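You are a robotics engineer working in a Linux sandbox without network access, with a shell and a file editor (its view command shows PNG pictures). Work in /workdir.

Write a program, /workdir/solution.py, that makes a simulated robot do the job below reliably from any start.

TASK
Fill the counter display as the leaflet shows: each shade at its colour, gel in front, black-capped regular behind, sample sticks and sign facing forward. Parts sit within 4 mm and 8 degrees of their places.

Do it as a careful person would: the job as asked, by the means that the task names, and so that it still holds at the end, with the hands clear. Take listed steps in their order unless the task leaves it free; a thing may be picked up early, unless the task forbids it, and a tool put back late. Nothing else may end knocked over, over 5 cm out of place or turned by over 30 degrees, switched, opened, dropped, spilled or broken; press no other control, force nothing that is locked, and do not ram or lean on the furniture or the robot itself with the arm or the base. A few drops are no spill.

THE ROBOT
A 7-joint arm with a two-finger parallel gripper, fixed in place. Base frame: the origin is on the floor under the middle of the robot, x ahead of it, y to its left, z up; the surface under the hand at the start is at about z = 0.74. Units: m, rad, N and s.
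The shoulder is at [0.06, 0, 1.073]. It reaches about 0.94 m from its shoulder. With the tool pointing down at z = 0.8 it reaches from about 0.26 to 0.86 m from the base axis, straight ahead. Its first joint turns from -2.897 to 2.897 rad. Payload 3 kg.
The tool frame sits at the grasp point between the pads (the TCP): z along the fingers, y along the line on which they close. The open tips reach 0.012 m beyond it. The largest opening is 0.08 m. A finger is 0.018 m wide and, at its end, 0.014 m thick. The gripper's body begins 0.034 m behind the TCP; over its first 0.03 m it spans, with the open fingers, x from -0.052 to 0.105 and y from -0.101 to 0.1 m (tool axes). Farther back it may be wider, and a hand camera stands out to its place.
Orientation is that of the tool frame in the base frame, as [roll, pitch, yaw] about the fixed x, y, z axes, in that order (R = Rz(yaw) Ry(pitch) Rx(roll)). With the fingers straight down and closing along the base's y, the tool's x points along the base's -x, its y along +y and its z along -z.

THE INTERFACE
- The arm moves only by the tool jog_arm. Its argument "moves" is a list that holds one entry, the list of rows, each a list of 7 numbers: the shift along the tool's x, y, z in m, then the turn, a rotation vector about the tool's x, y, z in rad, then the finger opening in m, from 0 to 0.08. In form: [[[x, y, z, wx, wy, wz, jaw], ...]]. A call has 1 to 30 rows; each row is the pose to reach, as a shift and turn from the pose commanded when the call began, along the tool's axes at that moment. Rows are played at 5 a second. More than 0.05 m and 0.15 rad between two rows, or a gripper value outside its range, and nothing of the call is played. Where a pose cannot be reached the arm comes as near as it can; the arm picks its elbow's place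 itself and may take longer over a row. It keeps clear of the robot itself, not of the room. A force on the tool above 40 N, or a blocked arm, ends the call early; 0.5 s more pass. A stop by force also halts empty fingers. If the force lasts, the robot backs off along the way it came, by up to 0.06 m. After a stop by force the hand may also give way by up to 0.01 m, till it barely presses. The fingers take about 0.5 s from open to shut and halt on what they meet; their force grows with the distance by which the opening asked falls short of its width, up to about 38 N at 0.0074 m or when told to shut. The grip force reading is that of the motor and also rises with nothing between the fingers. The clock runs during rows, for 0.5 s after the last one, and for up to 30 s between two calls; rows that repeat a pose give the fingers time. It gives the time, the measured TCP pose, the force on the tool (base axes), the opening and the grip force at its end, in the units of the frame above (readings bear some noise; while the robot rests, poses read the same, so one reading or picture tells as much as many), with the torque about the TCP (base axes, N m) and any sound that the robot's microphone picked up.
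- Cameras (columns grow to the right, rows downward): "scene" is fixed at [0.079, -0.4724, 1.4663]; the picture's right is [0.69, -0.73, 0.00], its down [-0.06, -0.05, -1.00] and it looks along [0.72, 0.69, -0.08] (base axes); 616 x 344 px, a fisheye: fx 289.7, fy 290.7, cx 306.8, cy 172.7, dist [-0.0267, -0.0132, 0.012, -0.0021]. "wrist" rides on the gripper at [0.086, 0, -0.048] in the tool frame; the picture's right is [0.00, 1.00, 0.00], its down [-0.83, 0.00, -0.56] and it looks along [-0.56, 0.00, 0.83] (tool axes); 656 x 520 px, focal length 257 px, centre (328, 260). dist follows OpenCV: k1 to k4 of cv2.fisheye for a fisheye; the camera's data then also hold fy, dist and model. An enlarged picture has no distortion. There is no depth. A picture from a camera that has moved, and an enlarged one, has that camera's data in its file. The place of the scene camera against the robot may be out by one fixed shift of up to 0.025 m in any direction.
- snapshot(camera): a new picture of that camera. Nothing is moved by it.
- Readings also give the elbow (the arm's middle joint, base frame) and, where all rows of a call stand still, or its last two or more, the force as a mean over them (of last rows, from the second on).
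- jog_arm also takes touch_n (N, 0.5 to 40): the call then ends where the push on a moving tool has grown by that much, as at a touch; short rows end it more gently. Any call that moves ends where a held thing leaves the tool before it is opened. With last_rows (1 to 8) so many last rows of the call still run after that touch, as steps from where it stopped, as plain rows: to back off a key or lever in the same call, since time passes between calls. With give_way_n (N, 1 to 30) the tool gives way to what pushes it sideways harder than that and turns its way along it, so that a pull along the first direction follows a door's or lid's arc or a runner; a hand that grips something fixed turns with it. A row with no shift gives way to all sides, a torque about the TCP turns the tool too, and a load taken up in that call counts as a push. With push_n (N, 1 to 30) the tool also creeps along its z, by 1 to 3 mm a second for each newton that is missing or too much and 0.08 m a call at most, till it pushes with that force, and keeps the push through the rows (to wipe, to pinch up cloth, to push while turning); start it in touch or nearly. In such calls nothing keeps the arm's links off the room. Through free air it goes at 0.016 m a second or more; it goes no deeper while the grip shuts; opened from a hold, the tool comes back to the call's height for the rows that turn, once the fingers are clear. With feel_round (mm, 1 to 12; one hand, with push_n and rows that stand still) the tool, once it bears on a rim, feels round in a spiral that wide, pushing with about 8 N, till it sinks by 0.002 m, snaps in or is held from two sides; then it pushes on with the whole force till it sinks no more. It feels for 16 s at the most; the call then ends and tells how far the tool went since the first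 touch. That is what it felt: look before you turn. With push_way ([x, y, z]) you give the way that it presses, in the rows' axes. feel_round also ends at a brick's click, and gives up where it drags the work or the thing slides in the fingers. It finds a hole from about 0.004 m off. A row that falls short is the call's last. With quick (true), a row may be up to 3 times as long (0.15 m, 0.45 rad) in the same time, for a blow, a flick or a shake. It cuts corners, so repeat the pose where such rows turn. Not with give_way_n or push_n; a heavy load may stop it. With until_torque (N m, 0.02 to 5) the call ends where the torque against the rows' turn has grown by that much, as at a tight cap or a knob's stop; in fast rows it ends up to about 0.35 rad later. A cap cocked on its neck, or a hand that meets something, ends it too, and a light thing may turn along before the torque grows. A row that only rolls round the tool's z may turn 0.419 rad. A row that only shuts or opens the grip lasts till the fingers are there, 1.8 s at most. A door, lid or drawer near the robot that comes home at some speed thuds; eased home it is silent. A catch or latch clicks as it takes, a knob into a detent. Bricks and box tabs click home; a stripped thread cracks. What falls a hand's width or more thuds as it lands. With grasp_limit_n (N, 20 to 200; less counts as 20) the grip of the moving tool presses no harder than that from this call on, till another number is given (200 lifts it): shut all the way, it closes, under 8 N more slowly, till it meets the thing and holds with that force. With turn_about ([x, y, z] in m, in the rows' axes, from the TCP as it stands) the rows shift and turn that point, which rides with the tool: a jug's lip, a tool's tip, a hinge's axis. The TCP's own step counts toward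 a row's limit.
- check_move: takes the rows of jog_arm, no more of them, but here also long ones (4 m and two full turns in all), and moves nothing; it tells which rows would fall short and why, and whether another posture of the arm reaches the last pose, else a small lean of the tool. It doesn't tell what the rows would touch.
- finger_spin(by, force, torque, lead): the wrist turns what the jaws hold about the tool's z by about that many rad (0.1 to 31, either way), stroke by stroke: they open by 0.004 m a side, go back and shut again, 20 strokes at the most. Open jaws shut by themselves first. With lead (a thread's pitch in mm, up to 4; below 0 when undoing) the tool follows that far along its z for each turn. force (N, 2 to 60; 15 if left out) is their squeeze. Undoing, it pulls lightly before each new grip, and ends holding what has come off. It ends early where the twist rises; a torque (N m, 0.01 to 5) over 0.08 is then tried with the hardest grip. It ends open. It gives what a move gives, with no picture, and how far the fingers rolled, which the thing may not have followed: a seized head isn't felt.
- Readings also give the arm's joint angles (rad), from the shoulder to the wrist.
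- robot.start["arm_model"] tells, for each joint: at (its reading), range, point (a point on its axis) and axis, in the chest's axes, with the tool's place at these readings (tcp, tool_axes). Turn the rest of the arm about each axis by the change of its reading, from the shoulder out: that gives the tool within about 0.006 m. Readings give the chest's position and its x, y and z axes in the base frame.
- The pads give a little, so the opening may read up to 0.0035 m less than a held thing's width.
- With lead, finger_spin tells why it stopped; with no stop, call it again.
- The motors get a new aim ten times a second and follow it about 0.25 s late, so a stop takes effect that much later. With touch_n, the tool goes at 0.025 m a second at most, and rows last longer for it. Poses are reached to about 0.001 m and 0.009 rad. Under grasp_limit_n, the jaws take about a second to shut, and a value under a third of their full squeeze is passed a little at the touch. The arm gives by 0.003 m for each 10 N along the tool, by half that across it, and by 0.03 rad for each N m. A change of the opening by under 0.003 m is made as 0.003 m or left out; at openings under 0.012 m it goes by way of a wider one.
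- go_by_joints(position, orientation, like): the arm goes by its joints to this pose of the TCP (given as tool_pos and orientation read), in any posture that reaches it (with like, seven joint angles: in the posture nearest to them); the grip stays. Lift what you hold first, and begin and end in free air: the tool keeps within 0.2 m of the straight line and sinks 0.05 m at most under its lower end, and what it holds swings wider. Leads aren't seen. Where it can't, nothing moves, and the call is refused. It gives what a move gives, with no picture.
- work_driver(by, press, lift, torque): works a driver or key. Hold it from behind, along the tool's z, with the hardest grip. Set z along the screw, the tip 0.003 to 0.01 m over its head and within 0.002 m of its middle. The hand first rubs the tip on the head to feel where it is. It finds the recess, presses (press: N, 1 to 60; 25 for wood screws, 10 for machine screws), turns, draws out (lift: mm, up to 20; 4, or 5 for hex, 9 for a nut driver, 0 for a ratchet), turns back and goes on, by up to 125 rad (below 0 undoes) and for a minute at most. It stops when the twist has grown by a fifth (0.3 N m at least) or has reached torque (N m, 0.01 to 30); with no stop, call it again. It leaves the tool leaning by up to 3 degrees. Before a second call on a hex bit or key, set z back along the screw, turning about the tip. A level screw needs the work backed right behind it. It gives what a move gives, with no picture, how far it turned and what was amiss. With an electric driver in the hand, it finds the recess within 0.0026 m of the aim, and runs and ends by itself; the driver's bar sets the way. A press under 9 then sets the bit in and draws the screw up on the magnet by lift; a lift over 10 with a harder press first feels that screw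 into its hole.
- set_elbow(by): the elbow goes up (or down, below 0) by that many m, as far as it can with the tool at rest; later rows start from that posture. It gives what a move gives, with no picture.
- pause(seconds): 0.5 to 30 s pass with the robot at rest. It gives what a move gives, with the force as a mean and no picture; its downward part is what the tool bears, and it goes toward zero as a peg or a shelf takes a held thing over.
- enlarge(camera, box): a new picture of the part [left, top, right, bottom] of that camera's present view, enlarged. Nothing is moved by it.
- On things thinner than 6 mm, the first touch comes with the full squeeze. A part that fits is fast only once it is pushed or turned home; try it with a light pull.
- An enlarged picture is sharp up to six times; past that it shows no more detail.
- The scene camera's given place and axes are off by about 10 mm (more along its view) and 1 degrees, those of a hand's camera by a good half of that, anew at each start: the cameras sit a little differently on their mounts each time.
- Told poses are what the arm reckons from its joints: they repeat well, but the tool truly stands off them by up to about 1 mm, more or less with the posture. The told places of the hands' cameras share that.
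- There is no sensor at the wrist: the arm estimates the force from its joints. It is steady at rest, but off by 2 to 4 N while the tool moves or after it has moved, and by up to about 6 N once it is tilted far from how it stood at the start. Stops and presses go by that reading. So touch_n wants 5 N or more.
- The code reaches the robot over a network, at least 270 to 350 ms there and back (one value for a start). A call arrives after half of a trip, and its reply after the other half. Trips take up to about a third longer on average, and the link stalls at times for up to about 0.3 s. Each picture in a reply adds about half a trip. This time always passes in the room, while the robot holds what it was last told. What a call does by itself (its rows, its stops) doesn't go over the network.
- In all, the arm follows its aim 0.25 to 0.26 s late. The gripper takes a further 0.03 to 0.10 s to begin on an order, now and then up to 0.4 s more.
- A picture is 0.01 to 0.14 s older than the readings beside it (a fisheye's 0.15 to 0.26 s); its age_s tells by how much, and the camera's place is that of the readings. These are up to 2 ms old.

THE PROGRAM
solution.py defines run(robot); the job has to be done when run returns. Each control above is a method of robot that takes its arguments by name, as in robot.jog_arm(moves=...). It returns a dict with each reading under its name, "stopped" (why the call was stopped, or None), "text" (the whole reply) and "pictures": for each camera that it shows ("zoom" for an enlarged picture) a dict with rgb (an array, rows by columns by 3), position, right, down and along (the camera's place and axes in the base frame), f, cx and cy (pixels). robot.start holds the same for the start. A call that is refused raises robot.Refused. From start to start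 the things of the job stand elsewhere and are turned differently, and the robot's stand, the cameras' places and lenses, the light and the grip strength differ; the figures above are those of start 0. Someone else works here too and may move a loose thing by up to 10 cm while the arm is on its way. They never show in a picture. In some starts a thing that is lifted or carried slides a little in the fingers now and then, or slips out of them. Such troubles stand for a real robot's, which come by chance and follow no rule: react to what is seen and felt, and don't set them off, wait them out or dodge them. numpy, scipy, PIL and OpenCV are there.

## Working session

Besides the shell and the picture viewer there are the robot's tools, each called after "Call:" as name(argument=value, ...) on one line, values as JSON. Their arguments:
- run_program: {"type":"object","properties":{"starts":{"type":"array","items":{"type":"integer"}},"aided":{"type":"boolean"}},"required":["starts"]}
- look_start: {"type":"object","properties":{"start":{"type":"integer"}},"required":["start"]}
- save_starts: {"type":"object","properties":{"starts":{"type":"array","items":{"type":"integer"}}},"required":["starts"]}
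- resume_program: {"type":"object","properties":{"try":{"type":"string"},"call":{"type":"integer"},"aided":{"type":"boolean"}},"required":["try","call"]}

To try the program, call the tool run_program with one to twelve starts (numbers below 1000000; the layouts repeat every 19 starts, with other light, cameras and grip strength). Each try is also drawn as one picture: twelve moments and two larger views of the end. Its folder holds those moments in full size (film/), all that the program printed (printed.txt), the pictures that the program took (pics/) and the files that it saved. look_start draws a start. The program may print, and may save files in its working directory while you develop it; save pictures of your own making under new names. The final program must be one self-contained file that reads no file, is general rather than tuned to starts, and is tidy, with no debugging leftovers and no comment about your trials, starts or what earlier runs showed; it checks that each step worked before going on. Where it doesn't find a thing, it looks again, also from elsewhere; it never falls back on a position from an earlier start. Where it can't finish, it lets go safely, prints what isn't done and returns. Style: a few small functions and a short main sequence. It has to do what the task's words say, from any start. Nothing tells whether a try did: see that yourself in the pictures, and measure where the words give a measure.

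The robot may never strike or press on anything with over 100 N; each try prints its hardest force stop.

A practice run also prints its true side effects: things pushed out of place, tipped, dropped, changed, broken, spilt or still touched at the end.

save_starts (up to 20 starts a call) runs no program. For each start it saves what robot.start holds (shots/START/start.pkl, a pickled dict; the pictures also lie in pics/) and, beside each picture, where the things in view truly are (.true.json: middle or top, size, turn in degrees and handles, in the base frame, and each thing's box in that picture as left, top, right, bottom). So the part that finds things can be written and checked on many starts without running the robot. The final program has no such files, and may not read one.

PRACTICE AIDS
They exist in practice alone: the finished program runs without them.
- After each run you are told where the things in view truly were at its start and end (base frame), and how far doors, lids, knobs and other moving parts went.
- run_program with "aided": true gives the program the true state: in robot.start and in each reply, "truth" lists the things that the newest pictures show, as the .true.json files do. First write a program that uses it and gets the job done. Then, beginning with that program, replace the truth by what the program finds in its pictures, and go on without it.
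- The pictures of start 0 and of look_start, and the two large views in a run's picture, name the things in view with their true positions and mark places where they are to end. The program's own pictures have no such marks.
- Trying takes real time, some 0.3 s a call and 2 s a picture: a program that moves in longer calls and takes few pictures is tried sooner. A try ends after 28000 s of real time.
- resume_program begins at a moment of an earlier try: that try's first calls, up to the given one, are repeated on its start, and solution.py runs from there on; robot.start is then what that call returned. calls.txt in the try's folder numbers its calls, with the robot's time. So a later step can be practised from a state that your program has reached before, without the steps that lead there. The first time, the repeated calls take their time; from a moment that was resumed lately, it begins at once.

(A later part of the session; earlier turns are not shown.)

```bash
cd /workdir; ls runs | tail -20; python dev/ends.py 036_; ls -la dev/m.png; cat dev/ends.py
```

```text
031_start283
032_start269
033_start269
034_start269
035_start242
035_start248
035_start269
035_start282
036_start285
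036_start286
036_start287
036_start288
036_start292
036_start293
036_start295
036_start296
036_start299
036_start300
036_start301
036_start303
-rw-r--r-- 1 agent agent 2790248 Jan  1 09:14 dev/m.png
import sys,glob,numpy as np,cv2
from PIL import Image
ims=[]
for r in sys.argv[1:]:
  for d in sorted(glob.glob(f'/workdir/runs/{r}*')):
    f=sorted(glob.glob(d+'/pics/*wrist.png'),key=lambda p:int(p.split('/')[-1].split('_')[0]))[-1]
    a=np.array(Image.open(f).convert('RGB'))[::-1,::-1][175:455,180:480]
    a=cv2.resize(a,None,fx=1.45,fy=1.45,interpolation=cv2.INTER_CUBIC); cv2.putText(a,d.split('/')[-1],(5,18),0,.6,(255,0,0),2); ims.append(a)
while len(ims)%3: ims.append(ims[0]*0)
Image.fromarray(np.vstack([np.hstack(ims[i:i+3]) for i in range(0,len(ims),3)])).save('/workdir/dev/m.png')
```

```bash
cd /workdir; cmp solution.py dev/final_c.py; wc -l dev/p/*; for d in runs/036_*; do echo == $d; cat $d/printed.txt | head -20; done
```

```text
   76 dev/p/10_geom.py
  127 dev/p/20_shapes.py
  180 dev/p/30_view.py
   53 dev/p/40_find.py
  217 dev/p/45_search.py
  150 dev/p/50_arm.py
  156 dev/p/60_plan.py
  512 dev/p/70_job.py
 1471 total
== runs/036_start285
The display is filled.
== runs/036_start286
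pink gel: the arm was stopped (stopped in row 7: the held thing left the tool; the commanded pose is now the measured one)
The display is filled.
== runs/036_start287
The display is filled.
== runs/036_start288
The display is filled.
== runs/036_start292
Not done: sign
== runs/036_start293
The display is filled.
== runs/036_start295
The display is filled.
== runs/036_start296
The display is filled.
== runs/036_start299
green regular: the hand met something on its way to the green regular
The display is filled.
== runs/036_start300
The display is filled.
== runs/036_start301
The display is filled.
== runs/036_start303
green regular: the arm was stopped (it fell short)
The display is filled.
```

View /workdir/dev/m.png

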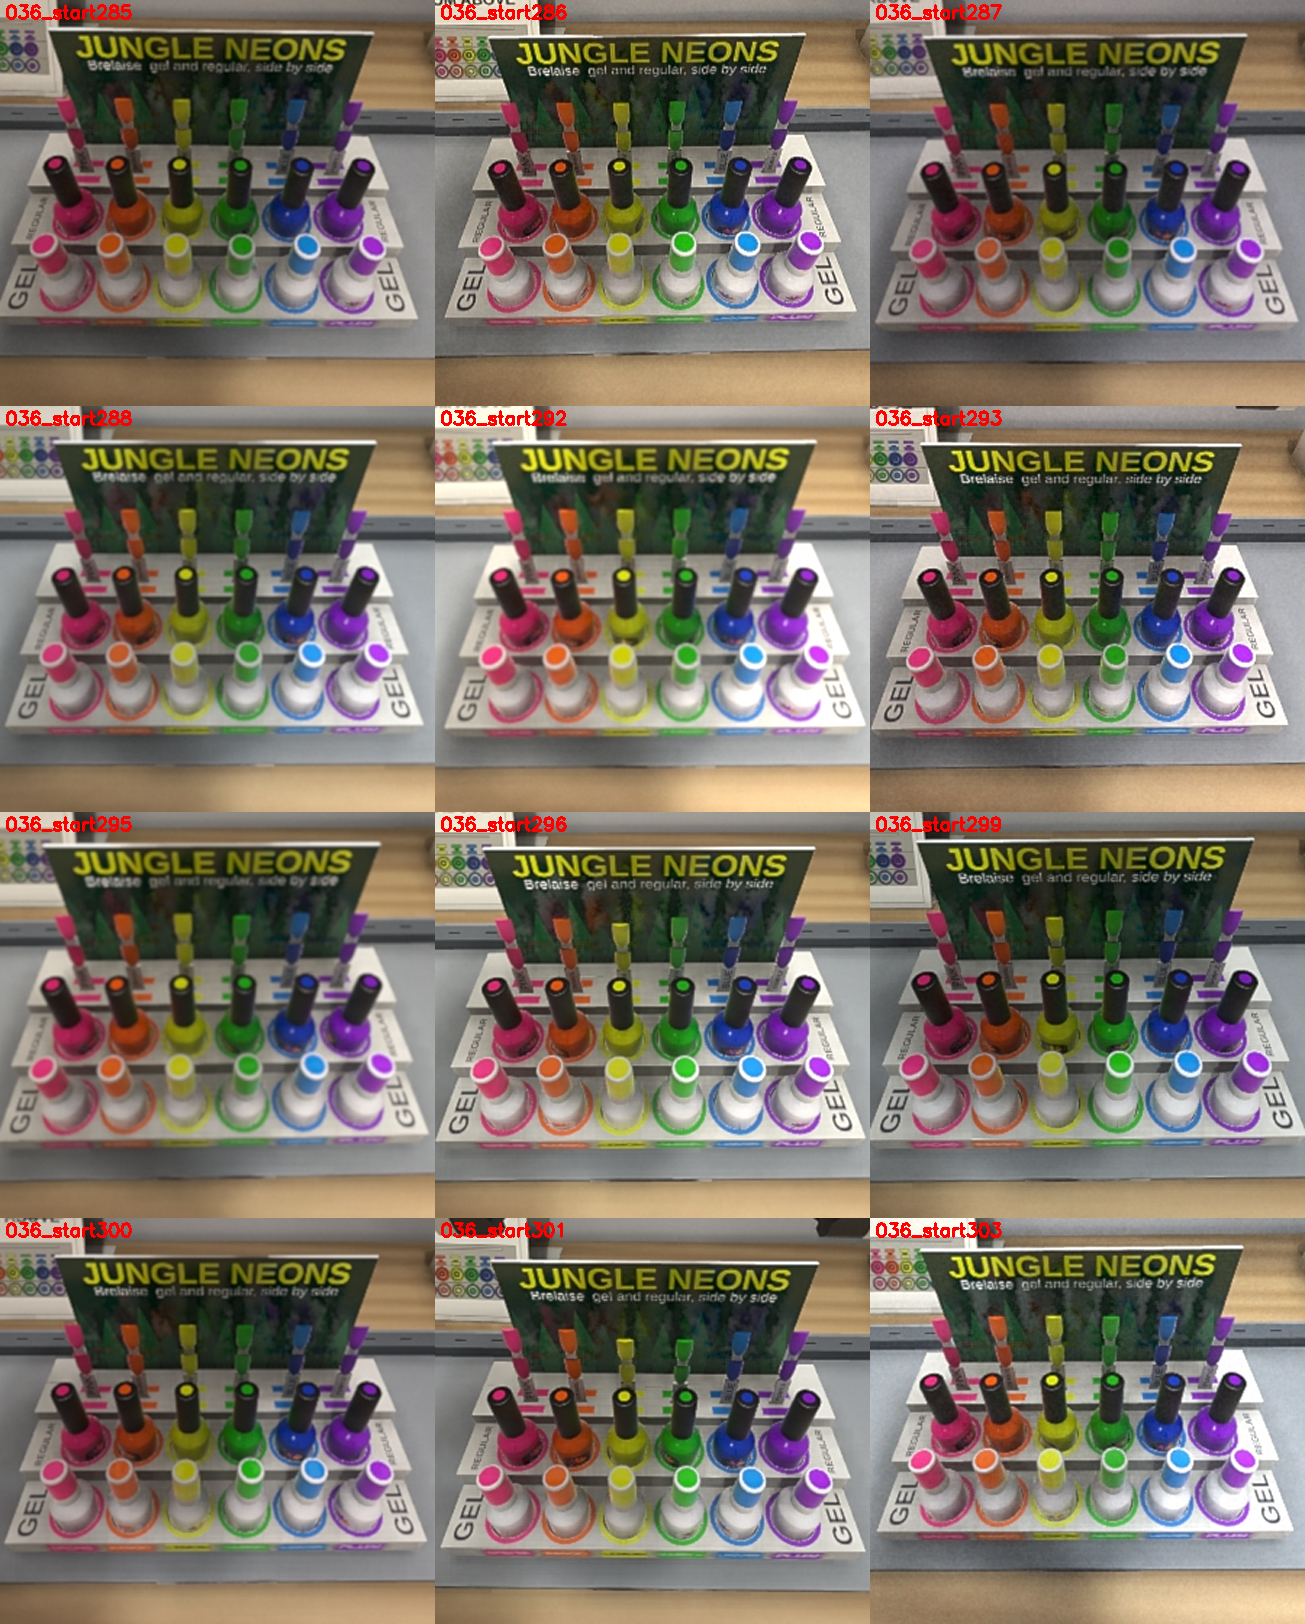

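```bash
cd /workdir; cat dev/p/50_arm.py dev/p/60_plan.py
```

```text
# ---------------------------------------------------------------- the arm

class Trouble(Exception):
    """A step did not go as planned."""


def hand_at(frame, position, heading=0.0, tilt=0.0):
    """A tool pose in a frame.  Heading 0 looks along the frame's y; tilt swings the fingers that way."""
    return frame @ shift(*position) @ turn(z=heading) @ turn(x=tilt) @ along((0, 0, 0), -UP, (0, -1, 0))


def wrist_range(angle):
    return (angle + rad(135)) % (2 * np.pi) - rad(135)


def heading_of(tool):
    """The hand's heading, counted so that going from one to another keeps the wrist in its range."""
    radial = np.arctan2(tool[1, 3], tool[0, 3])
    return radial + wrist_range(np.arctan2(-tool[0, 1], tool[1, 1]) - radial)


def path(corners, step=0.04, angle=0.12, rest=0):
    """Evenly spaced poses from corner to corner, without the first; each corner is held for some rows."""
    poses = []
    for start, end in zip(corners, corners[1:]):
        spin, way = heading_of(end) - heading_of(start), end[:3, 3] - start[:3, 3]
        swing = to_vector(inv(start) @ turn(z=-spin) @ end)[3:]
        count = int(max(norm(way) / step, (abs(spin) + norm(swing)) / angle)) + 1
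        poses += [pose(start[:3, 3] + way * s, (turn(z=spin * s) @ start @ turn(*swing * s))[:3, :3])
                  for s in np.arange(1, count + 1) / count] + [end] * rest
    return poses


class Arm:
    """The robot's controls, in poses of the base frame."""

    def __init__(self, robot):
        self.robot, self.jaw = robot, 0.08
        self.read(robot.start)
        self.aim, self.eye = self.pose, Eye(self.pose, robot.start["pictures"]["wrist"])
        self.shoulder = np.add(robot.start["chest position"], robot.start["arm_model"]["point"][0])

    def read(self, reply):
        self.pose = pose(reply["tool_pos"], Rotation.from_euler("xyz", reply["orientation"]).as_matrix())
        self.width, self.force, self.stopped = reply["width"], np.array(reply["wrist_force"]), reply["stopped"]
        self.joints = np.array(reply["joint angles"])

    def rows(self, poses):
        rows = np.array([np.r_[to_vector(inv(self.aim) @ p), self.jaw] for p in poses])
        for before, row in zip(rows[:, 3:6], rows[1:, 3:6]):  # turns are counted on past half a turn
            row[:] = min(row, row - 2 * np.pi * unit(row), key=lambda vector: norm(vector - before))
        return [rows.tolist()]

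    def move(self, *targets, step=0.04, angle=0.12, rest=1, pressing=False, **options):
        """Goes through the poses; tells whether nothing stopped it."""
        poses = path([self.aim, *targets], step, angle, rest)
        for k in range(0, len(poses), 25):
            part = poses[k:k + 25]
            self.read(self.robot.jog_arm(moves=self.rows(part), **options))
            off = to_vector(inv(part[-1]) @ self.pose)
            if norm(off[:3]) > 8 * MM or norm(off[3:]) > 0.06:
                self.stopped = self.stopped or "it fell short"
            # The servo's steady offset is taken into the aim, but only half of its scatter.
            trust = 1 if self.stopped else 0 if pressing else 1 if norm(off[:3]) > 1.5 * MM else 0.5
            self.aim = part[-1] @ from_vector(off * trust)
            if self.stopped:
                return False
        return True

    def go(self, *targets, **options):
        if not self.move(*targets, **options):
            raise Trouble(f"the arm was stopped ({self.stopped})")

    def grip(self, jaw, **options):
        self.jaw = float(np.clip(jaw, 0, 0.08))
        self.read(self.robot.jog_arm(moves=self.rows([self.aim] * 3), **options))

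    def rise(self, height):
        return self.move(raised(self.aim, max(COUNTER_Z + height - self.aim[2, 3], 0)))

    def wound(self):
        """Whether the elbow has wandered off to the side, or the wrist has flipped over."""
        return abs(self.joints[2]) > 0.8 or abs(self.joints[4]) > 1.5

    def swing_up(self, height):
        """Raises the hand by the shoulder alone, which works even with the wrist at its stops."""
        reach = self.aim[:3, 3] - self.shoulder
        angle = max(COUNTER_Z + height - self.aim[2, 3], 0) / norm(reach[:2])
        swings = np.outer((0.5, 1), unit(np.cross(reach, UP)) * angle)
        self.move(*(shift(*self.shoulder) @ turn(*swing) @ shift(*-self.shoulder) @ self.aim for swing in swings), rest=0)

    def unwind(self, rest):
        """Goes by the joints to a pose in free air, into the posture with the elbow up."""
        like = [np.arctan2(*(rest[:3, 3] - self.shoulder)[1::-1]), *self.robot.start["joint angles"][1:6], 0]
        orientation = Rotation.from_matrix(rest[:3, :3]).as_euler("xyz")
        #D note('unwind', self.joints)
        with contextlib.suppress(self.robot.Refused):
            self.read(self.robot.go_by_joints(position=rest[:3, 3].tolist(), orientation=orientation.tolist(),
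                                              like=list(map(float, like))))
            self.aim = self.pose
        #D note('   to', self.joints, mmdeg(inv(rest) @ self.pose))

    def reaches(self, *targets):
        poses = path([self.aim, *targets], 0.3, 0.9)[:30]
        verdict = self.robot.check_move(moves=self.rows(poses))["text"]
        #D if "would fall short" in verdict: note('  short:', len(poses), verdict[:330].replace('\n', ' '), self.joints)
        return "would fall short" not in verdict

    def wrist(self, tool):
        """Where the forearm meets the wrist, and the forearm's way from there with the elbow up."""
        flange = carry(tool, (0, 0, -0.207))
        centre = flange + 0.088 * along(flange, tool[:3, 2], self.shoulder - flange)[:3, 0]
        line, length = along(centre, unit(self.shoulder - centre), UP), norm(self.shoulder - centre)
        bend = np.arccos(np.clip((0.0476 + length ** 2) / (0.7856 * length), -1, 1)) + 0.2
        return line @ turn(y=bend)

    def points(self, tool, hand):
        """The hand's points at this pose, and points under the wrist and forearm."""
        belly = carry(self.wrist(tool), BELLY) - 0.06 * UP
        return np.vstack([carry(tool, hand), belly])

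    def strain(self, tool):
        """How awkward a pose is: stretched or cramped, near the end of the wrist's turn, or bent back."""
        wrist = self.wrist(tool)
        stretch, local = norm(wrist[:3, 3] - self.shoulder), inv(tool) @ wrist
        twists = np.array([np.arctan2(local[1, 3], local[0, 3]), heading_of(tool) - np.arctan2(tool[1, 3], tool[0, 3])])
        twist = np.abs(wrist_range(twists) - rad(45)).max()
        bent = np.arctan2(local[:2, 2] @ unit(local[:2, 3]), -local[2, 2])
        if stretch > 0.716 or twist > rad(158):
            return np.inf
        return (2 * ramp(stretch, 0.68, 0.716) ** 2 + 2 * ramp(stretch, 0.36, 0.26)
                + ramp(twist, rad(125), rad(158)) + 2 * ramp(bent, 0.25, -0.6))

    def look(self, points=None, margin=0.012):
        """A new view: the whole picture, or enlarged round these points."""
        if points is None:
            return View(self.eye, self.robot.snapshot(camera="wrist")["pictures"]["wrist"], self.width)
        lens = self.robot.start["pictures"]["wrist"]
        size = np.array(lens["rgb"].shape[1::-1])
        local = carry(inv(self.pose @ self.eye.on_tool @ self.eye.error), points)
        depth = np.maximum(local[:, 2:], 0.02)
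        spots, room = local[:, :2] / depth * lens["f"] + [lens["cx"], lens["cy"]], margin / depth * lens["f"]
        low, high = np.maximum((spots - room).min(0), 0), np.minimum((spots + room).max(0), size)
        half = np.clip(np.max((high - low) / size), 1 / 6, 0.9) * size / 2
        middle = np.clip((low + high) / 2, half, size - half)
        window = [int(round(v)) for v in (*(middle - half), *(middle + half))]
        return View(self.eye, self.robot.enlarge(camera="wrist", box=window)["pictures"]["zoom"], self.width)



# ---------------------------------------------------------------- choosing grasps and ways

# The tool's pose in the part's frame as the fingers close, and once they have lined the part up.
# For a thin part, the fingers go on down by as much as dip, till they touch what it lies on.
Grasp = namedtuple("Grasp", "tool hold width cost dip")
GAP_TO_TAKE, GAP_TO_LEAVE = 12 * MM, 4 * MM
HEADROOM = 0.28  # the height of the TCP up to which the wrist passes under the shelf on the wall


class Relief:
    """The heights of all that stands on the counter."""

    def __init__(self, counter, things):
        self.counter, self.grown = counter, {}
        self.heights = counter.draw(counter.clutter.copy(), counter.frame, board_shape())
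        for thing in things:
            counter.draw(self.heights, thing.pose, steps_shape() if thing.kind == "display" else thing.pieces)

    def lifts(self, points, margins):
        """For each margin, how far the points must rise to clear everything by that much."""
        cells, z = self.counter.cells(points)
        columns, rows = np.rint(cells).astype(int).T
        for margin in margins:
            if margin not in self.grown:
                grown = cv2.dilate(self.heights, disc(margin))
                self.grown[margin] = grown + np.where(grown > 0.01, margin, 1.5 * MM)
            yield np.max(self.grown[margin][rows, columns] - z)

    def crowding(self, points):
        """A cost that grows as the points near something, or reach into the fringe."""
        tight = [lift > 0 for lift in self.lifts(points, (0, 2 * MM, 4 * MM, 8 * MM, 14 * MM))]
        cells, z = self.counter.cells(points)
        columns, rows = np.rint(cells).astype(int).T
        in_fringe = np.sum(self.counter.fringe[rows, columns] > z)
        return np.inf if tight[0] else np.dot(tight[1:], (1.5, 0.8, 0.4, 0.2)) + 0.05 * in_fringe


def awkwardness(arm, relief, tool, opening):
    strain = arm.strain(tool)
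    return strain + relief.crowding(arm.points(tool, hand_points(opening))) if strain < np.inf else strain


def grasp_at(tool, width, cost, dip=0):
    """A grasp; the closing fingers centre the part's axis between them and turn it square to them."""
    axis, point = tool[2, :3], carry(inv(tool), UP * tool[2, 3])
    squared = shift(point[0], 0, point[2]) @ turn(*np.cross(axis, unit(axis * (1, 0, 1)))) @ shift(*-point)
    return Grasp(tool, tool @ inv(squared), width * MM, cost, dip * MM)


def standing_grasps(thing):
    if thing.kind == "sign":
        # Near one end, so that the camera looks down that edge at the foot's corner.
        return [grasp_at(hand_at(np.eye(4), (side * 0.075, 0, 0.126), side * np.pi / 2, rad(tilt)), 3, abs(tilt) / 30)
                for side in (-1, 1) for tilt in (0, 10, 20, -10)]
    if thing.kind == "stick":
        return [grasp_at(hand_at(np.eye(4), (0, 0, at * MM), 0, rad(tilt)), 12, abs(tilt - 20) / 30 + (at - 89) / 5)
                for at, most in ((89, 56), (95, 26)) for tilt in np.arange(10, most, 2.5)]
    return [grasp_at(hand_at(np.eye(4), (0, 0, thing.length - 0.010), rad(heading), rad(tilt)), 19, abs(tilt - 8) / 40)
            for heading in range(0, 360, 15) for tilt in range(-32, 49, 8)]


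def roll_of(thing):
    """The turn about a lying part's axis to its level frame; for a stick, to the nearest of its four sides."""
    roll = np.arctan2(*(inv(thing.pose) @ level_frame(thing.pose))[1::-1, 0])
    return roll if thing.bottle else np.round(roll / rad(90)) * rad(90)


def lying_grasps(thing, to_stand):
    """Grasps across a lying part: slanting over its top end to stand it up, or any that shifts it."""
    level, dips = turn(z=roll_of(thing)), not thing.bottle and abs(thing.pose[2, 2]) < 0.5
    ups, rolls, skews = np.arange(1, 15, 1.5) if dips else range(0, 11, 2), (0,), (0,)
    if thing.bottle:
        places, ups, rolls, skews = [(thing.length - 0.015, 19), (0.015, 33)], (0, 3, 6, 9), range(-24, 25, 8), (0, -15, 15)
    elif abs(level[0, 0]) > 0.5:
        places = [(at * MM, 12) for at in (92, 62, 35, 12)]
    else:  # a stick on its edge
        places = [(at * MM, 2.5) for at in (35, 12) if not to_stand]
    choices = (places[:1], (0,), (40, 45, 50), (0,), (0,)) if to_stand else (places, (0, 1), range(45, 136, 15), rolls, skews)
    grasps = []
    for (at, width), flip, slant, roll, skew, up in itertools.product(*choices, ups):
        up += dips * (12 * np.sin(rad(slant)) + 9 * abs(np.cos(rad(slant))) - 12)  # slanting tips reach lower
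        point = level @ shift(0, -up * MM, at) @ turn(y=rad(skew))
        tool = hand_at(point, (0, 0, 0), rad(roll), rad(slant)) @ turn(z=flip * np.pi)
        cost = up / 10 + abs(roll) / 24 + abs(skew) / 10 + (0 if to_stand else abs(slant - 90) / 90)
        grasps.append(grasp_at(tool, width, cost, dips * min(up, 12)))
    return grasps


def drags(stick, display):
    """Ways to draw a lying stick to the front: the shut fingers' pose just over it, their motion, and a cost.

    Drawn off a step broadside, it may land on its edge, so there its far end is rather swung round.
    """
    local = inv(display) @ stick.pose
    broadside = np.all(np.abs(carry(local, stick.middle)[:2]) < (0.158, 0.08)) and abs(local[0, 2]) > 0.9
    for at, heading, tilt in itertools.product((25, 40, 10, 60, 85), range(0, 360, 15), (0, 15, 30)):
        point = pose(carry(stick.pose, UP * at * MM), display[:3, :3])
        tool = hand_at(point, (0, 0, 4 * MM), rad(heading), rad(tilt)) @ shift(-9 * MM * bool(tilt), 0, -12 * MM)
        cost, side = abs(at - 30) / 30 + tilt / 15, np.sign((at - 50) * local[0, 2])
        yield tool, shift(*-0.05 * display[:3, 1]), cost + 8 * broadside
        for angle in (60, 45, 30) if broadside and abs(at - 50) > 20 else ():
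            yield tool, point @ shift(y=-8 * MM) @ turn(z=side * rad(angle)) @ inv(point), cost + (60 - angle) / 15


def handy_axis(spot):
    """The way in which a part on this spot should point to be easily stood up: to the arm's left."""
    return carry(turn(z=rad(100)), unit(spot[:3, 3] * (1, 1, 0)))


def laid_down(thing, grasp, spot, yaw):
    """A lying part's pose on a spot, turned by yaw from the handy way."""
    axis, roll = carry(turn(z=rad(yaw)), handy_axis(spot)), roll_of(thing)
    face_up = 0 if thing.bottle else rad(25) * np.sin(roll)  # so that a stick on its edge sinks onto its back
    place = along(spot[:3, 3], axis, np.cross(axis, UP)) @ turn(z=face_up - roll) @ shift(*-thing.middle)
    hand = carry(place @ grasp.hold, hand_points(grasp.width + GAP_TO_LEAVE))
    lowest = min(carry(place, thing.points)[:, 2].min(), hand[:, 2].min() - 4 * MM)
    return raised(place, spot[2, 3] - lowest)


def plans(arm, relief, thing, grasps, goals, shunned):
    """Pairs of a grasp and a goal that suit the arm and leave room at both ends, the best first."""
    ticket = itertools.count()
    queue = sorted((grasp.cost, next(ticket), grasp, None, False) for grasp in grasps)
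    while queue and queue[0][0] < np.inf:
        total, _, grasp, goal, ready = heapq.heappop(queue)
        tools = [thing.pose @ grasp.tool] + ([] if goal is None else [goal @ grasp.hold])
        if any(alike(tool, old) for tool in tools for old in shunned):
            continue
        if ready:
            #D note(thing.name, total, 'take', brief(inv(relief.counter.frame) @ tools[0]), 'leave', brief(inv(relief.counter.frame) @ tools[1]))
            yield grasp, goal
            continue
        total += awkwardness(arm, relief, tools[-1], grasp.width + (GAP_TO_TAKE if goal is None else GAP_TO_LEAVE))
        if total < np.inf:
            for place, extra in goals(grasp) if goal is None else [(goal, 0)]:
                heapq.heappush(queue, (total + extra, next(ticket), grasp, place, goal is not None))


def route(arm, relief, start, end, hand, margin):
    """The corners of a clear way: up over the height of any bottle, across (maybe round by the front) and down."""
    for level in np.minimum(sorted((start[2, 3], end[2, 3]), reverse=True), COUNTER_Z + HEADROOM):
        first, last = raised(start, level - start[2, 3]), raised(end, level - end[2, 3])
        if max(arm.strain(first), arm.strain(last)) < 1:  # else the way is kept low, where the arm reaches farther
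            break
    frame, ways = relief.counter.frame, []
    for front in (None, 0.0, -0.15):
        corners = [first, last]
        if front is not None:
            corners[1:1] = [shift(*frame[:3, 1] * min(front - carry(inv(frame), p[:3, 3])[1], 0)) @ p for p in corners]
        points = np.vstack([arm.points(p, hand) for p in [first] + path(corners, 0.015)])
        lift = max(*relief.lifts(points, [margin]), COUNTER_Z + 0.1 - points[:, 2].min(), 0)
        ways.append((lift + 0.02 * (front is not None), [raised(p, lift) for p in corners] + [end]))
    corners = [start] + min(ways, key=lambda way: way[0])[1]
    return [corner for before, corner in zip(corners, corners[1:]) if corner is end or not alike(before, corner, MM, 0.01)]
```

```bash
cd /workdir; cat dev/p/70_job.py
```

```text
# ---------------------------------------------------------------- the job

# Places of the hand over the board, with heading and tilt: to calibrate the camera, and to see the counter.
CALIBRATION = [((0, 0, 0.25), 1.4, 0), ((0, 0, 0.25), -1.4, 0), ((0, -0.06, 0.22), 0, 0.5)]
FRONT = ((0, -0.08, 0.3), 0, 0.2)
SURVEY = [FRONT, ((-0.22, -0.13, 0.27), 0, 0), ((-0.29, 0.02, 0.27), 0.2, 0),
          ((0.22, -0.13, 0.27), 0, 0), ((0.27, -0.02, 0.27), -0.4, 0.1)]
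FARTHER = [((0.3, -0.18, 0.27), -1.3, 0), ((0.05, -0.17, 0.25), 0, -0.3), ((-0.3, -0.15, 0.27), 1.3, 0),
           ((-0.1, 0.1, 0.28), 1.4, 0), ((0.05, 0.05, 0.28), -1.2, 0.2)]
SEARCH, REVIEW = SURVEY + FARTHER, SURVEY[1::2] + [FRONT]
# Offsets along and across the row at which a foot is tried on its hole, in units of the hole's play.
TRIES = [(0, 0), (0, -1), (0, 1), (0, 0), (1, -2), (-1, 2), (0, 0), (-1, -1), (1, 1), (0, 0), (0, -3), (0, 3),
         (0, 0), (0, -5), (0, 5), (0, 0), (2, 0), (-2, 0), (0, 0), (0, -7), (0, 7), (0, 0), (0, -4), (0, 4),
         (0, 0), (0, -9), (0, 9), (0, 0), (0, -2), (0, 2)]
YAWS = np.arange(24) * np.pi / 12
HOVER = 0.05


class Scene:
    """What is known of the counter, the display and the parts."""

    def __init__(self):
        self.display, self.rack, self.counter = Thing("display"), Thing("rack"), None
        self.sign = Thing("sign")
        self.parts = [self.sign] + [Thing(kind, shade) for kind in ("stick", "regular", "gel") for shade in SHADES]

    def others(self, *leave_out):
        return [thing for thing in [self.display] + self.parts if thing.pose is not None and thing not in leave_out]

    def relief(self, *leave_out):
        return Relief(self.counter, self.others(*leave_out))

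    def seat(self, part):
        y, rim, depth = ROWS[part.kind]
        return self.display.pose @ shift(COLUMN.get(part.shade, 0) * MM, y * MM, (rim - depth) * MM)

    def calibrate(self, views):
        """Learns the camera's true place on the hand, and its colour cast, from the display."""
        display, eye = self.display, views[0].eye
        eye.error = np.eye(4)
        sights = [(view.told[:3, :3], place) for view in views[:4] if (place := spot_display(view, display)) is not None]
        if len(sights) < 2:
            return False
        # Each view puts the display off by the camera's shift, turned as the camera was.
        terms = np.vstack([np.c_[np.eye(3)[:, :2], -axes] for axes, _ in sights])
        x = np.linalg.lstsq(terms, np.ravel([place[:3, 3] - COUNTER_Z * UP for _, place in sights]), rcond=None)[0]
        eye.error, display.pose = shift(*x[2:]), along((*x[:2], COUNTER_Z), UP, sights[0][1][:3, 0])
        eye.gain = colour_cast(views, display)
        for view in views:
            view.develop()
        display.pose, share = fit(views, display, display.pose, (10, 10, 6, 0.1, 0.1, 2),
                                  reaches=(10, 8, 6, 4, 3, 2, 1, 1), calibrate=True)
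        #D note('display', mmdeg(display.pose), share, 'eye', mmdeg(eye.error), 'from', x[2:] * 1000); keep('cal', views, [display])
        return share > 0.6

    def check(self, holder, views):
        """Tells whether the views show the display or the rack where it was, and refines its pose."""
        doubt = (1.5, 1.5, 0.7, 0.2, 0.2, 0.4) if holder is self.display else (1.5, 1.5, 0.2, 0.03, 0.03, 0.1)
        place, share = fit(views, holder, holder.pose, doubt, self.others(holder), reaches=(3, 2, 1, 1))
        if share < 0.7 and holder is self.display:
            wider = fit(views, holder, holder.pose, doubt, self.others(holder), reaches=(10, 7, 4, 2, 1, 1))
            place, share = max((place, share), wider, key=lambda pair: pair[1])
        #D note(' ', holder.kind, share, mmdeg(inv(holder.pose) @ place)[:3])
        if share > 0.4:
            holder.pose = place
        return share > 0.4

    def check_seat(self, views, part):
        """Notes whether the views show the part home in its hole; gives the pose in which they show it there."""
        seat = self.seat(part)
        place, share = refit(views, part, seat, self.counter, self.others(part))
        off = carry(inv(seat) @ place, part.middle) - part.middle
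        part.seated = share > 0.42 and norm(off) < 5.5 * MM and lean_of(place) < rad(7)
        part.askew = part.seated and part is self.sign and lean_of(place) > rad(1.9)
        #D if part.seated or share > 0.3: note('  seat', part.name, part.seated, share, off * 1000, mmdeg(inv(seat) @ place)[3:])
        return place if part.seated or share > 0.6 else None

    def update(self, views):
        """Maps the counter and finds the display and every part; in a full search, a faint match will do for a bottle."""
        display = self.display
        if not self.check(display, views):
            display.pose = next((place for view in views if (place := spot_display(view, display)) is not None), display.pose)
            self.check(display, views)
        if self.rack.pose is None:  # it is fixed to the board on which the display first stands
            self.rack.pose = display.pose
        self.counter = Counter(self.rack.pose, views)
        for part in self.parts:
            place = self.check_seat(views, part) if part.tried else None
            if place is None:
                place, match = find(views, part, self.counter, self.others(part))
                #D if match < 0.62 or lean_of(place) > 0.2 or (part.pose is not None and not alike(part.pose, place, 0.005, 4)): note('  found', part.name, match, None if place is None else mmdeg(inv(self.counter.frame) @ place))
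                place = place if match > 0.5 - 0.08 * (part.bottle and len(views) >= len(SEARCH)) else None
            part.sighted(place)
        #D keep('survey', views, self.others())

    def spots(self, shoulder, avoid=()):
        """Free, level places on the counter or the board within easy reach, each with a cost."""
        counter = self.counter
        edges = cv2.morphologyEx(counter.board, cv2.MORPH_GRADIENT, disc(CELL)) > 0
        taken = np.vstack([counter.grid[(self.relief().heights + counter.fringe > 0.012) | edges][::5], *avoid])
        found = []
        for x, y in itertools.product(np.arange(-0.32, 0.41, 0.04), np.arange(-0.24, 0.01, 0.04)):
            place = counter.frame @ shift(x, y)
            room, reach = norm(taken[:, :2] - place[:2, 3], axis=1).min(), norm(place[:2, 3] - shoulder[:2])
            if room > 0.055:
                found.append((raised(place, counter.floor(place[:3, 3]) - place[2, 3]),
                              20 * max(0.11 - room, 0) + 10 * max(abs(reach - 0.54) - 0.04, 0)))
        return sorted(found, key=lambda pair: pair[1])[:8]

    def in_rack(self, part, place):
        return not part.bottle and lean_of(place) < STANDS and carry(inv(self.rack.pose), place[:3, 3])[1] > 0.13


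class Hand:
    """Taking, carrying and placing one part at a time."""

    def __init__(self, arm, scene):
        self.arm, self.scene = arm, scene
        self.part = self.grip = self.origin = None  # what is held, its pose in the tool's frame, and where it was
        self.span = 0.0  # the opening at which it was gripped
        self.shunned = []  # tool poses at which taking a part failed

    def way(self, start, end, part=None, grip=None):
        hand = hand_points(0.034 if part else round(max(self.arm.width, self.arm.jaw), 3))
        if part:
            hand = np.vstack([hand, carry(grip, crust(*zip(part.points.min(0) / MM, part.points.max(0) / MM)))])
        return route(self.arm, self.scene.relief(part), start, end, hand, 0.012 if part else 0.016)

    def travel(self, target):
        corners = self.way(self.arm.aim, target, self.part, self.grip) if self.scene.counter else [target]
        self.arm.go(*corners, step=0.03 if self.part else 0.04, rest=2)

    def holding(self):
        return self.part is not None and self.arm.width > 0.6 * self.span

    def bring(self, place, **options):
        """Moves the held part to a pose; gives how high above it the foot ends."""
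        self.arm.move(place @ inv(self.grip), **options)
        if not self.holding():
            raise Trouble(f"the {self.part.name} slipped out")
        return (self.arm.pose @ self.grip - place)[2, 3]

    def last_look(self, part):
        """Refines the pose of a part from above it; tells whether it has hardly moved."""
        scene, view = self.scene, self.arm.look(carry(part.pose, part.points), 0.02)
        place, share = refit([view], part, part.pose, scene.counter, scene.others(part))
        if share < 0.6 and lean_of(part.pose) > STANDS:  # it may have rolled
            rolled = refit([view], part, climb([view], part, part.pose), scene.counter, scene.others(part))
            place, share = max((place, share), rolled, key=lambda pair: pair[1])
        #D note('  look', share, mmdeg(inv(part.pose) @ place)); keep('look', [view], [part], place=place)
        if share < 0.45:
            raise Trouble(f"the {part.name} is not where it was")
        moved, part.pose = np.abs(spine(part, place) - spine(part, part.pose)).max(), place
        return moved < (6 if lean_of(place) < STANDS else 3) * MM

    def ways(self, part, grasp, goal):
        """The poses on the way to a grasp, and those from there to the goal."""
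        take, leave = part.pose @ grasp.tool, goal @ grasp.hold
        return (self.way(self.arm.aim, raised(take, HOVER)) + [take],
                self.way(take, raised(leave, 0.03), part, inv(grasp.hold)) + [leave])

    def take(self, part, grasp, goal):
        """Picks a part up; tells whether, seen from close by, it still suited this grasp."""
        arm = self.arm
        self.shunned.append(part.pose @ grasp.tool)
        arm.jaw = grasp.width + GAP_TO_TAKE
        self.travel(raised(part.pose @ grasp.tool, HOVER))
        if not (self.last_look(part) and arm.reaches(*itertools.chain(*self.ways(part, grasp, goal)))):
            self.shunned.pop()
            return False
        tool = part.pose @ grasp.tool
        arm.go(raised(tool, HOVER - 5 * MM), rest=3)
        # Round a lying part the fingertips come close to the counter, so the last bit is slow.
        legs = [(0, 5 * MM)] if lean_of(part.pose) < STANDS else [(8 * MM, 5 * MM), (grasp.dip / 4, MM)]
        if not all(arm.move(raised(tool, height), step=step, touch_n=9) for height, step in legs):
            #D note('  blocked', mmdeg(inv(tool) @ arm.pose), arm.force, arm.stopped[:30])
            raise Trouble(f"the hand met something on its way to the {part.name}")
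        if grasp.dip:
            arm.move(raised(tool, -grasp.dip), step=MM, touch_n=6)
            #D note('  dip', (arm.pose - tool)[2, 3] * 1000, arm.force, bool(arm.stopped))
            grasp = grasp_at(inv(part.pose) @ raised(tool, (arm.pose - tool)[2, 3]), grasp.width / MM, 0)
            arm.grip(0, grasp_limit_n=20)
        arm.grip(0, grasp_limit_n=200)
        #D note('  grip', arm.width * 1000, arm.force, arm.joints)
        if abs(arm.width - grasp.width + MM) > min(4 * MM, 0.5 * grasp.width):
            raise Trouble(f"the fingers missed the {part.name}")
        self.part, self.grip, self.origin, self.span, self.shunned = part, inv(grasp.hold), part.pose, arm.width, []
        part.seated = part.laid = False
        return True

    def drag(self, stick, tool, way):
        """Presses the shut fingertips lightly on a lying stick and draws it along."""
        arm = self.arm
        arm.jaw, stick.seen = 0, False
        self.travel(raised(tool, HOVER))
        arm.go(raised(tool, 4 * MM), step=0.005, touch_n=9)
        arm.move(raised(tool, -16 * MM), step=MM, touch_n=6)
        #D note('  press', (arm.pose - tool)[2, 3] * 1000, arm.force, bool(arm.stopped))
        arm.move(way @ raised(arm.aim, -1.5 * MM), step=0.004, angle=0.06, pressing=True, touch_n=15)
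        #D note('  dragged', (arm.pose - tool)[:3, 3] * 1000, arm.force, bool(arm.stopped))
        arm.go(raised(arm.aim, HOVER), step=0.02)

    def corner(self):
        """The x of the held sign's end that is under the camera."""
        return 0.12 * np.sign(self.grip[0, 0])

    def measure(self, *also):
        """Fits the held part in a new view that also shows these points."""
        part = self.part
        shown = [(self.corner(), 0, z) for z in (0, part.length)] if part.kind == "sign" else part.points
        view = self.arm.look(np.vstack([carry(self.arm.pose @ self.grip, shown), *also]), 0.008)
        best = view.tool @ self.grip, 0.4
        for pitch in (0,) if part.kind == "sign" else (0, 8, -8, 18, -18):
            if best[1] < 0.65:
                found = fit([view], part, view.tool @ turn(y=rad(pitch)) @ self.grip, (3, 0.5, 3, 0.4, 4, 0.4),
                            pivot=view.tool, reaches=(10, 6, 4, 3, 2, 1, 1))
                best = max(best, (found[0], found[1] - 0.1 * bool(pitch)), key=lambda pair: pair[1])
        #D note('  held', best[1], mmdeg(inv(view.tool) @ best[0] @ inv(self.grip)))
        part.pose = best[0]
        if part.kind == "stick":  # its foot, which has to meet the slot, has the last word
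            part.pose, _ = fit([view], Thing("foot"), part.pose, (0.05, 0.05, 0.05, 0.4, 4, 0.05),
                               pivot=view.tool, reaches=(10, 6, 3, 2, 1))
        #D if part.kind == "stick": note('  foot', mmdeg(inv(best[0]) @ part.pose)[:3])
        self.grip = inv(view.tool) @ part.pose
        #D keep('held', [view], [part, self.scene.display])
        return view

    def release(self):
        part, self.part = self.part, None
        part.pose = self.arm.pose @ self.grip
        self.arm.grip(max(self.arm.width + GAP_TO_LEAVE + MM, 0.014))
        self.withdraw(part)

    def withdraw(self, part):
        """Lifts the open fingers off a part; round the sign they first all but shut, which leaves it upright."""
        if part.kind == "sign":
            self.arm.grip(4.5 * MM)
        self.arm.go(raised(self.arm.aim, HOVER), step=0.005 if part.kind == "sign" else 0.02, rest=2)

    def set_down(self, goal):
        self.travel(raised(goal, 0.02) @ inv(self.grip))
        self.part.laid = goal[:3, 2] @ handy_axis(goal) > 0.9
        self.part.seen = self.part.bottle  # a stick has to be found again
        if self.part.bottle and lean_of(goal) < 0.5:
            self.measure()
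        self.bring(raised(goal, 0.008), step=0.01)
        self.bring(raised(goal, -0.01), step=MM, touch_n=6)
        self.release()

    def tipped(self, mouth, outward, depth, tilt):
        """The held sign's pose with its near corner down in the slot and its far corner up."""
        side = np.sign(self.corner())
        return (raised(mouth, -depth * MM) @ shift(self.corner() + side * outward * MM)
                @ turn(y=side * rad(tilt)) @ shift(-self.corner()))

    def enter(self, mouth):
        """Tries the held part's foot on a hole and lowers it to the bottom; tells whether it got there."""
        sign, depth = self.part.kind == "sign", ROWS[self.part.kind][2] * MM
        first = self.tipped(mouth, -5, 0, 4) if sign else mouth
        self.bring(raised(first, 4 * MM), step=0.01, rest=2)
        short = self.bring(raised(first, -3 * MM), step=MM, rest=2, touch_n=14, pressing=True)
        #D note('  try end', mmdeg(inv(first) @ self.arm.pose @ self.grip), self.arm.force)
        if short > 1.5 * MM:
            return False
        if not sign:
            for allowed in (4 * MM, depth / 2):  # a part that is half way down drops the rest
                short = self.bring(raised(mouth, -depth - 5 * MM), step=MM, touch_n=7) - 5 * MM
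                #D note('  bottom', mmdeg(inv(mouth) @ self.arm.pose @ self.grip), self.arm.force)
                if short < allowed:
                    return True
            return False
        # With the near corner against the end of the slot, the far corner clears the other end.
        for stage in ((-5, 12, 4), (3, 12, 4), (3, 16, 0.5), (0, 17, 0)):
            short = self.bring(self.tipped(mouth, *stage), step=MM, angle=0.006, touch_n=14, pressing=True)
            #D note('  stage', stage, mmdeg(inv(self.tipped(mouth, *stage)) @ self.arm.pose @ self.grip), self.arm.force, self.arm.stopped and 'STOP')
            if short > 4 * MM:
                return False
        return True

    def slot_in(self, holder, mouth):
        """Puts the held part into a hole, looking again and shifting a little while it won't go in."""
        part, mouth = self.part, inv(holder.pose) @ mouth
        play, hover = (1.0 if part.bottle else 0.35) * MM, 0.04 if part.kind == "stick" else 0.014
        above = self.tipped(mouth, -5, hover / -MM, 4) if part.kind == "sign" else raised(mouth, hover)
        self.travel(holder.pose @ above @ inv(self.grip))
        for x, y in TRIES:
            if not (x or y) or part.kind == "sign":
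                self.bring(holder.pose @ above, step=0.01, rest=2)
                beside = mouth[:3, 3] + [(-0.06, -0.03, 0), (0.06, -0.03, 0)]
                view = self.measure(*carry(holder.pose, beside[:2 * (part.kind != "sign")]))
                if not self.scene.check(holder, [view]) and holder.kind == "display":
                    raise Trouble("the display is not where it was")
            if self.enter(holder.pose @ shift(x * play, y * play) @ mouth):
                return self.release()
            lowest = carry(self.arm.aim @ self.grip, part.points)[:, 2].min()
            self.arm.move(raised(self.arm.aim, (holder.pose @ mouth)[2, 3] + 7 * MM - lowest), step=0.004)
        raise Trouble(f"the {part.name} does not go in")

    def insert(self, goal):
        part, scene = self.part, self.scene
        part.tried = True
        self.slot_in(scene.display, raised(goal, ROWS[part.kind][2] * MM))
        self.inspect(part)

    def inspect(self, part):
        scene = self.scene
        if part.kind == "sign":
            self.travel(hand_at(scene.display.pose, *FRONT))
        view = self.arm.look(carry(scene.seat(part), part.points))
        part.sighted(scene.check_seat([view], part))
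        #D keep('seat', [view], [part])

    def straighten(self, sign):
        """Stands the sign upright again where it leans in its slot."""
        arm, scene, relief = self.arm, self.scene, self.scene.relief(sign)
        grasp = min(standing_grasps(sign), key=lambda g: g.cost + awkwardness(arm, relief, scene.seat(sign) @ g.tool, 0.03))
        #D note('straighten')
        self.travel(raised(scene.seat(sign) @ grasp.tool, HOVER))
        arm.grip(0.03)
        scene.check(scene.display, [arm.look(carry(scene.seat(sign), sign.points))])
        arm.go(scene.seat(sign) @ grasp.tool, step=0.005, rest=2, touch_n=9)
        self.withdraw(sign)
        self.inspect(sign)

    def park(self, goal):
        rack = self.scene.rack
        self.slot_in(rack, along((*goal[:2, 3], rack.pose[2, 3] + RACK_SLOTS[0][2] * MM), UP, goal[:3, 0]))

    def let_go(self):
        """Puts back what is still held, or at least lowers it onto what is under it, and clears the hand."""
        arm = self.arm
        if self.part:
            arm.grip(0)
        with contextlib.suppress(Trouble):
            if self.holding():
                (self.park if self.scene.in_rack(self.part, self.origin) else self.set_down)(self.origin)
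        if self.part and arm.width > 0.7 * MM:
            arm.move(raised(arm.aim, COUNTER_Z - arm.aim[2, 3]), step=0.004, touch_n=6)
        if self.part:
            self.part.pose, self.part = None, None
        if arm.jaw == 0:
            arm.grip(arm.width + GAP_TO_TAKE)
        arm.rise(0.24)


class Job:
    """Looks, and decides what to move where."""

    def __init__(self, robot):
        self.arm, self.scene = Arm(robot), Scene()
        self.hand = Hand(self.arm, self.scene)

    def views_from(self, stops):
        scene, views = self.scene, []
        for stop in stops:
            with contextlib.suppress(Trouble):
                self.hand.travel(hand_at(scene.counter.frame if scene.counter else scene.display.pose, *stop))
            if self.arm.jaw < 0.08:
                self.arm.grip(0.08)
            views.append(self.arm.look())
        return views

    def get_bearings(self):
        """Swings round until the display is in view, calibrates the camera on it and finds the parts."""
        arm, scene = self.arm, self.scene
        azimuth = np.arctan2(*arm.pose[1::-1, 3])
        for swing in (None, 0, -0.5, 0.5, -1, 1, -1.5, 1.5):
            if swing is not None:
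                arm.move(hand_at(turn(z=azimuth + swing - np.pi / 2), (0, 0.44, COUNTER_Z + 0.34)))
            scene.display.pose = spot_display(arm.look(), scene.display)
            if scene.display.pose is not None:
                views = self.views_from(CALIBRATION + SURVEY)
                if scene.calibrate(views):
                    scene.update(views)
                    if not all(part.seen for part in scene.parts):
                        scene.update(views + self.views_from(FARTHER))
                    return True
        return False

    def survey(self, stops):
        self.unwind()
        self.scene.update(self.views_from(stops))

    def unwind(self):
        """Brings a wound arm back into its usual posture, in front of the display."""
        arm, rest = self.arm, hand_at(self.scene.counter.frame, (0, -0.1, 0.32))
        if arm.wound():
            way = self.hand.way(arm.aim, rest)
            if not (arm.reaches(*way) and arm.move(*way, rest=2)):
                arm.swing_up(HEADROOM)
            arm.unwind(rest)

    def moves(self, part, avoid=()):
        """The moves that would bring a part on, the most direct first: grasps, goals and how to finish.

        With points to avoid, a standing part is only set aside.
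        """
        arm, scene, hand = self.arm, self.scene, self.hand
        spots, ahead, lean = scene.spots(arm.shoulder, avoid), scene.display.pose[:3, 1], lean_of(part.pose)

        def seats(grasp):
            goals = [scene.seat(part) @ turn(z=yaw) for yaw in (YAWS if part.bottle else [0])]
            return [(goal, part.bottle * (1 + (goal @ grasp.hold)[:3, 0] @ ahead)) for goal in goals]

        def standing(_):
            return [(spot @ turn(z=yaw), cost) for spot, cost in spots for yaw in YAWS[::2]]

        def toppling(_):
            """A stick that lay on its face is left leaning over backward, to sink onto its back."""
            return [(place @ shift(y=-0.05) @ turn(x=rad(-10)), cost) for place, cost in standing(_)]

        def lying(grasp):
            return [(laid_down(part, grasp, spot, yaw), cost + 4 * bool(yaw) + abs(yaw) / 90)
                    for spot, cost in spots for yaw in ((0,) if part.bottle else (0, -45, -90, -135, 90))]

        if lean < 0.5:
            yield standing_grasps(part), *((standing, hand.set_down) if len(avoid) else (seats, hand.insert))
        if part.kind == "sign" or scene.in_rack(part, part.pose) or (part.bottle and lean < STANDS):
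            return
        if part.bottle:
            yield lying_grasps(part, True), standing, hand.set_down
        else:
            yield lying_grasps(part, True), *((toppling, hand.set_down) if np.cos(roll_of(part)) < -0.5 else (seats, hand.insert))
        if not part.laid:
            yield lying_grasps(part, False), lying, hand.set_down

    def choose(self, part, grasps, goals, ignored=()):
        """The best grasp and goal that the arm can follow, or None."""
        arm, hand, shunned = self.arm, self.hand, [] if ignored else list(self.hand.shunned)
        for grasp, goal in itertools.islice(plans(arm, self.scene.relief(part, *ignored), part, grasps, goals, shunned), 12):
            there, onward = hand.ways(part, grasp, goal)
            if arm.reaches(*there, *onward):
                return grasp, goal
            shunned.append((onward if arm.reaches(*there) else there)[-1])
        return None

    def advance(self, part, avoid=()):
        """Makes one move with a part; tells whether there was room for one."""
        self.unwind()
        for grasps, goals, finish in self.moves(part, avoid):
            plan = self.choose(part, grasps, goals)
            if plan:
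                if self.hand.take(part, *plan):
                    finish(plan[1])
                return True
        return False

    def make_room(self, part, even_seated):
        """Sets aside a bottle that is in the way of the part's next move."""
        bottles = [other for other in self.scene.others(part) if other.bottle and (even_seated or not other.seated)]
        for grasps, goals, _ in self.moves(part):
            plan = self.choose(part, grasps, goals, bottles)
            if plan:
                grasp, goal = plan
                hand = hand_points(grasp.width + GAP_TO_TAKE)
                ends = [self.arm.points(tool, hand) for tool in (part.pose @ grasp.tool, goal @ grasp.hold)]
                swept = np.vstack([points[points[:, 2] < points[:, 2].min() + 0.1] for points in ends])
                bottles.sort(key=lambda other: norm(swept[:, None] - spine(other, other.pose), axis=2).min())
                #D note('make room', [other.name for other in bottles[:3]])
                return any(self.advance(other, swept) for other in bottles[:3])
        return False

    def draw_out(self, part):
        """Drags a lying stick that the fingers can't get round toward the counter's front."""
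        arm, frame, relief = self.arm, self.scene.counter.frame, self.scene.relief(part)
        if part.kind != "stick" or abs(part.pose[2, 2]) > 0.5 or carry(inv(frame) @ part.pose, part.middle)[1] < -0.15:
            return False
        choices = [(cost + awkwardness(arm, relief, tool, 0) + awkwardness(arm, relief, way @ tool, 0), tool, way)
                   for tool, way, cost in drags(part, self.scene.display.pose)]
        for cost, tool, way in sorted(choices, key=lambda choice: choice[0])[:6]:
            if cost < np.inf and arm.reaches(*self.hand.way(arm.aim, raised(tool, HOVER)), tool, way @ tool):
                #D note('drag', part.name, cost, brief(inv(frame) @ tool), brief(inv(frame) @ way @ tool))
                self.hand.drag(part, tool, way)
                return True
        return False

    def fill(self, part):
        """Gets one part into its place, by as many moves as that takes."""
        for _ in range(16):
            try:
                if not part.seen:
                    self.survey(SEARCH)
                if part.askew:
                    return self.hand.straighten(part)
                if part.seated or not part.seen or self.scene.sign.pose is None:  # no way is safe near an unseen sign
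                    #D if not part.seated: note('GIVE UP (unseen)', part.name)
                    return
                if not (self.advance(part) or self.make_room(part, False) or self.draw_out(part) or self.make_room(part, True)):
                    #D note('GIVE UP', part.name)
                    self.hand.shunned, part.laid = [], False
                    return
            except (Trouble, self.arm.robot.Refused) as trouble:
                print(f"{part.name}: {trouble}")
                #D note('TROUBLE', str(trouble)[:150]); keep('trouble', [self.arm.look()], [])
                self.hand.let_go()
                part.seen = False


def run(robot):
    job = Job(robot)
    left = parts = job.scene.parts
    for _ in range(3 if job.get_bearings() else 0):
        for kind, part in itertools.product(ROWS, 2 * parts):
            if part.kind == kind or part.askew:
                job.fill(part)
        job.survey(REVIEW)
        left = [part for part in parts if part.askew or not part.seated]
        if not left:
            break
    print("Not done: " + ", ".join(part.name for part in left) if left else "The display is filled.")
```

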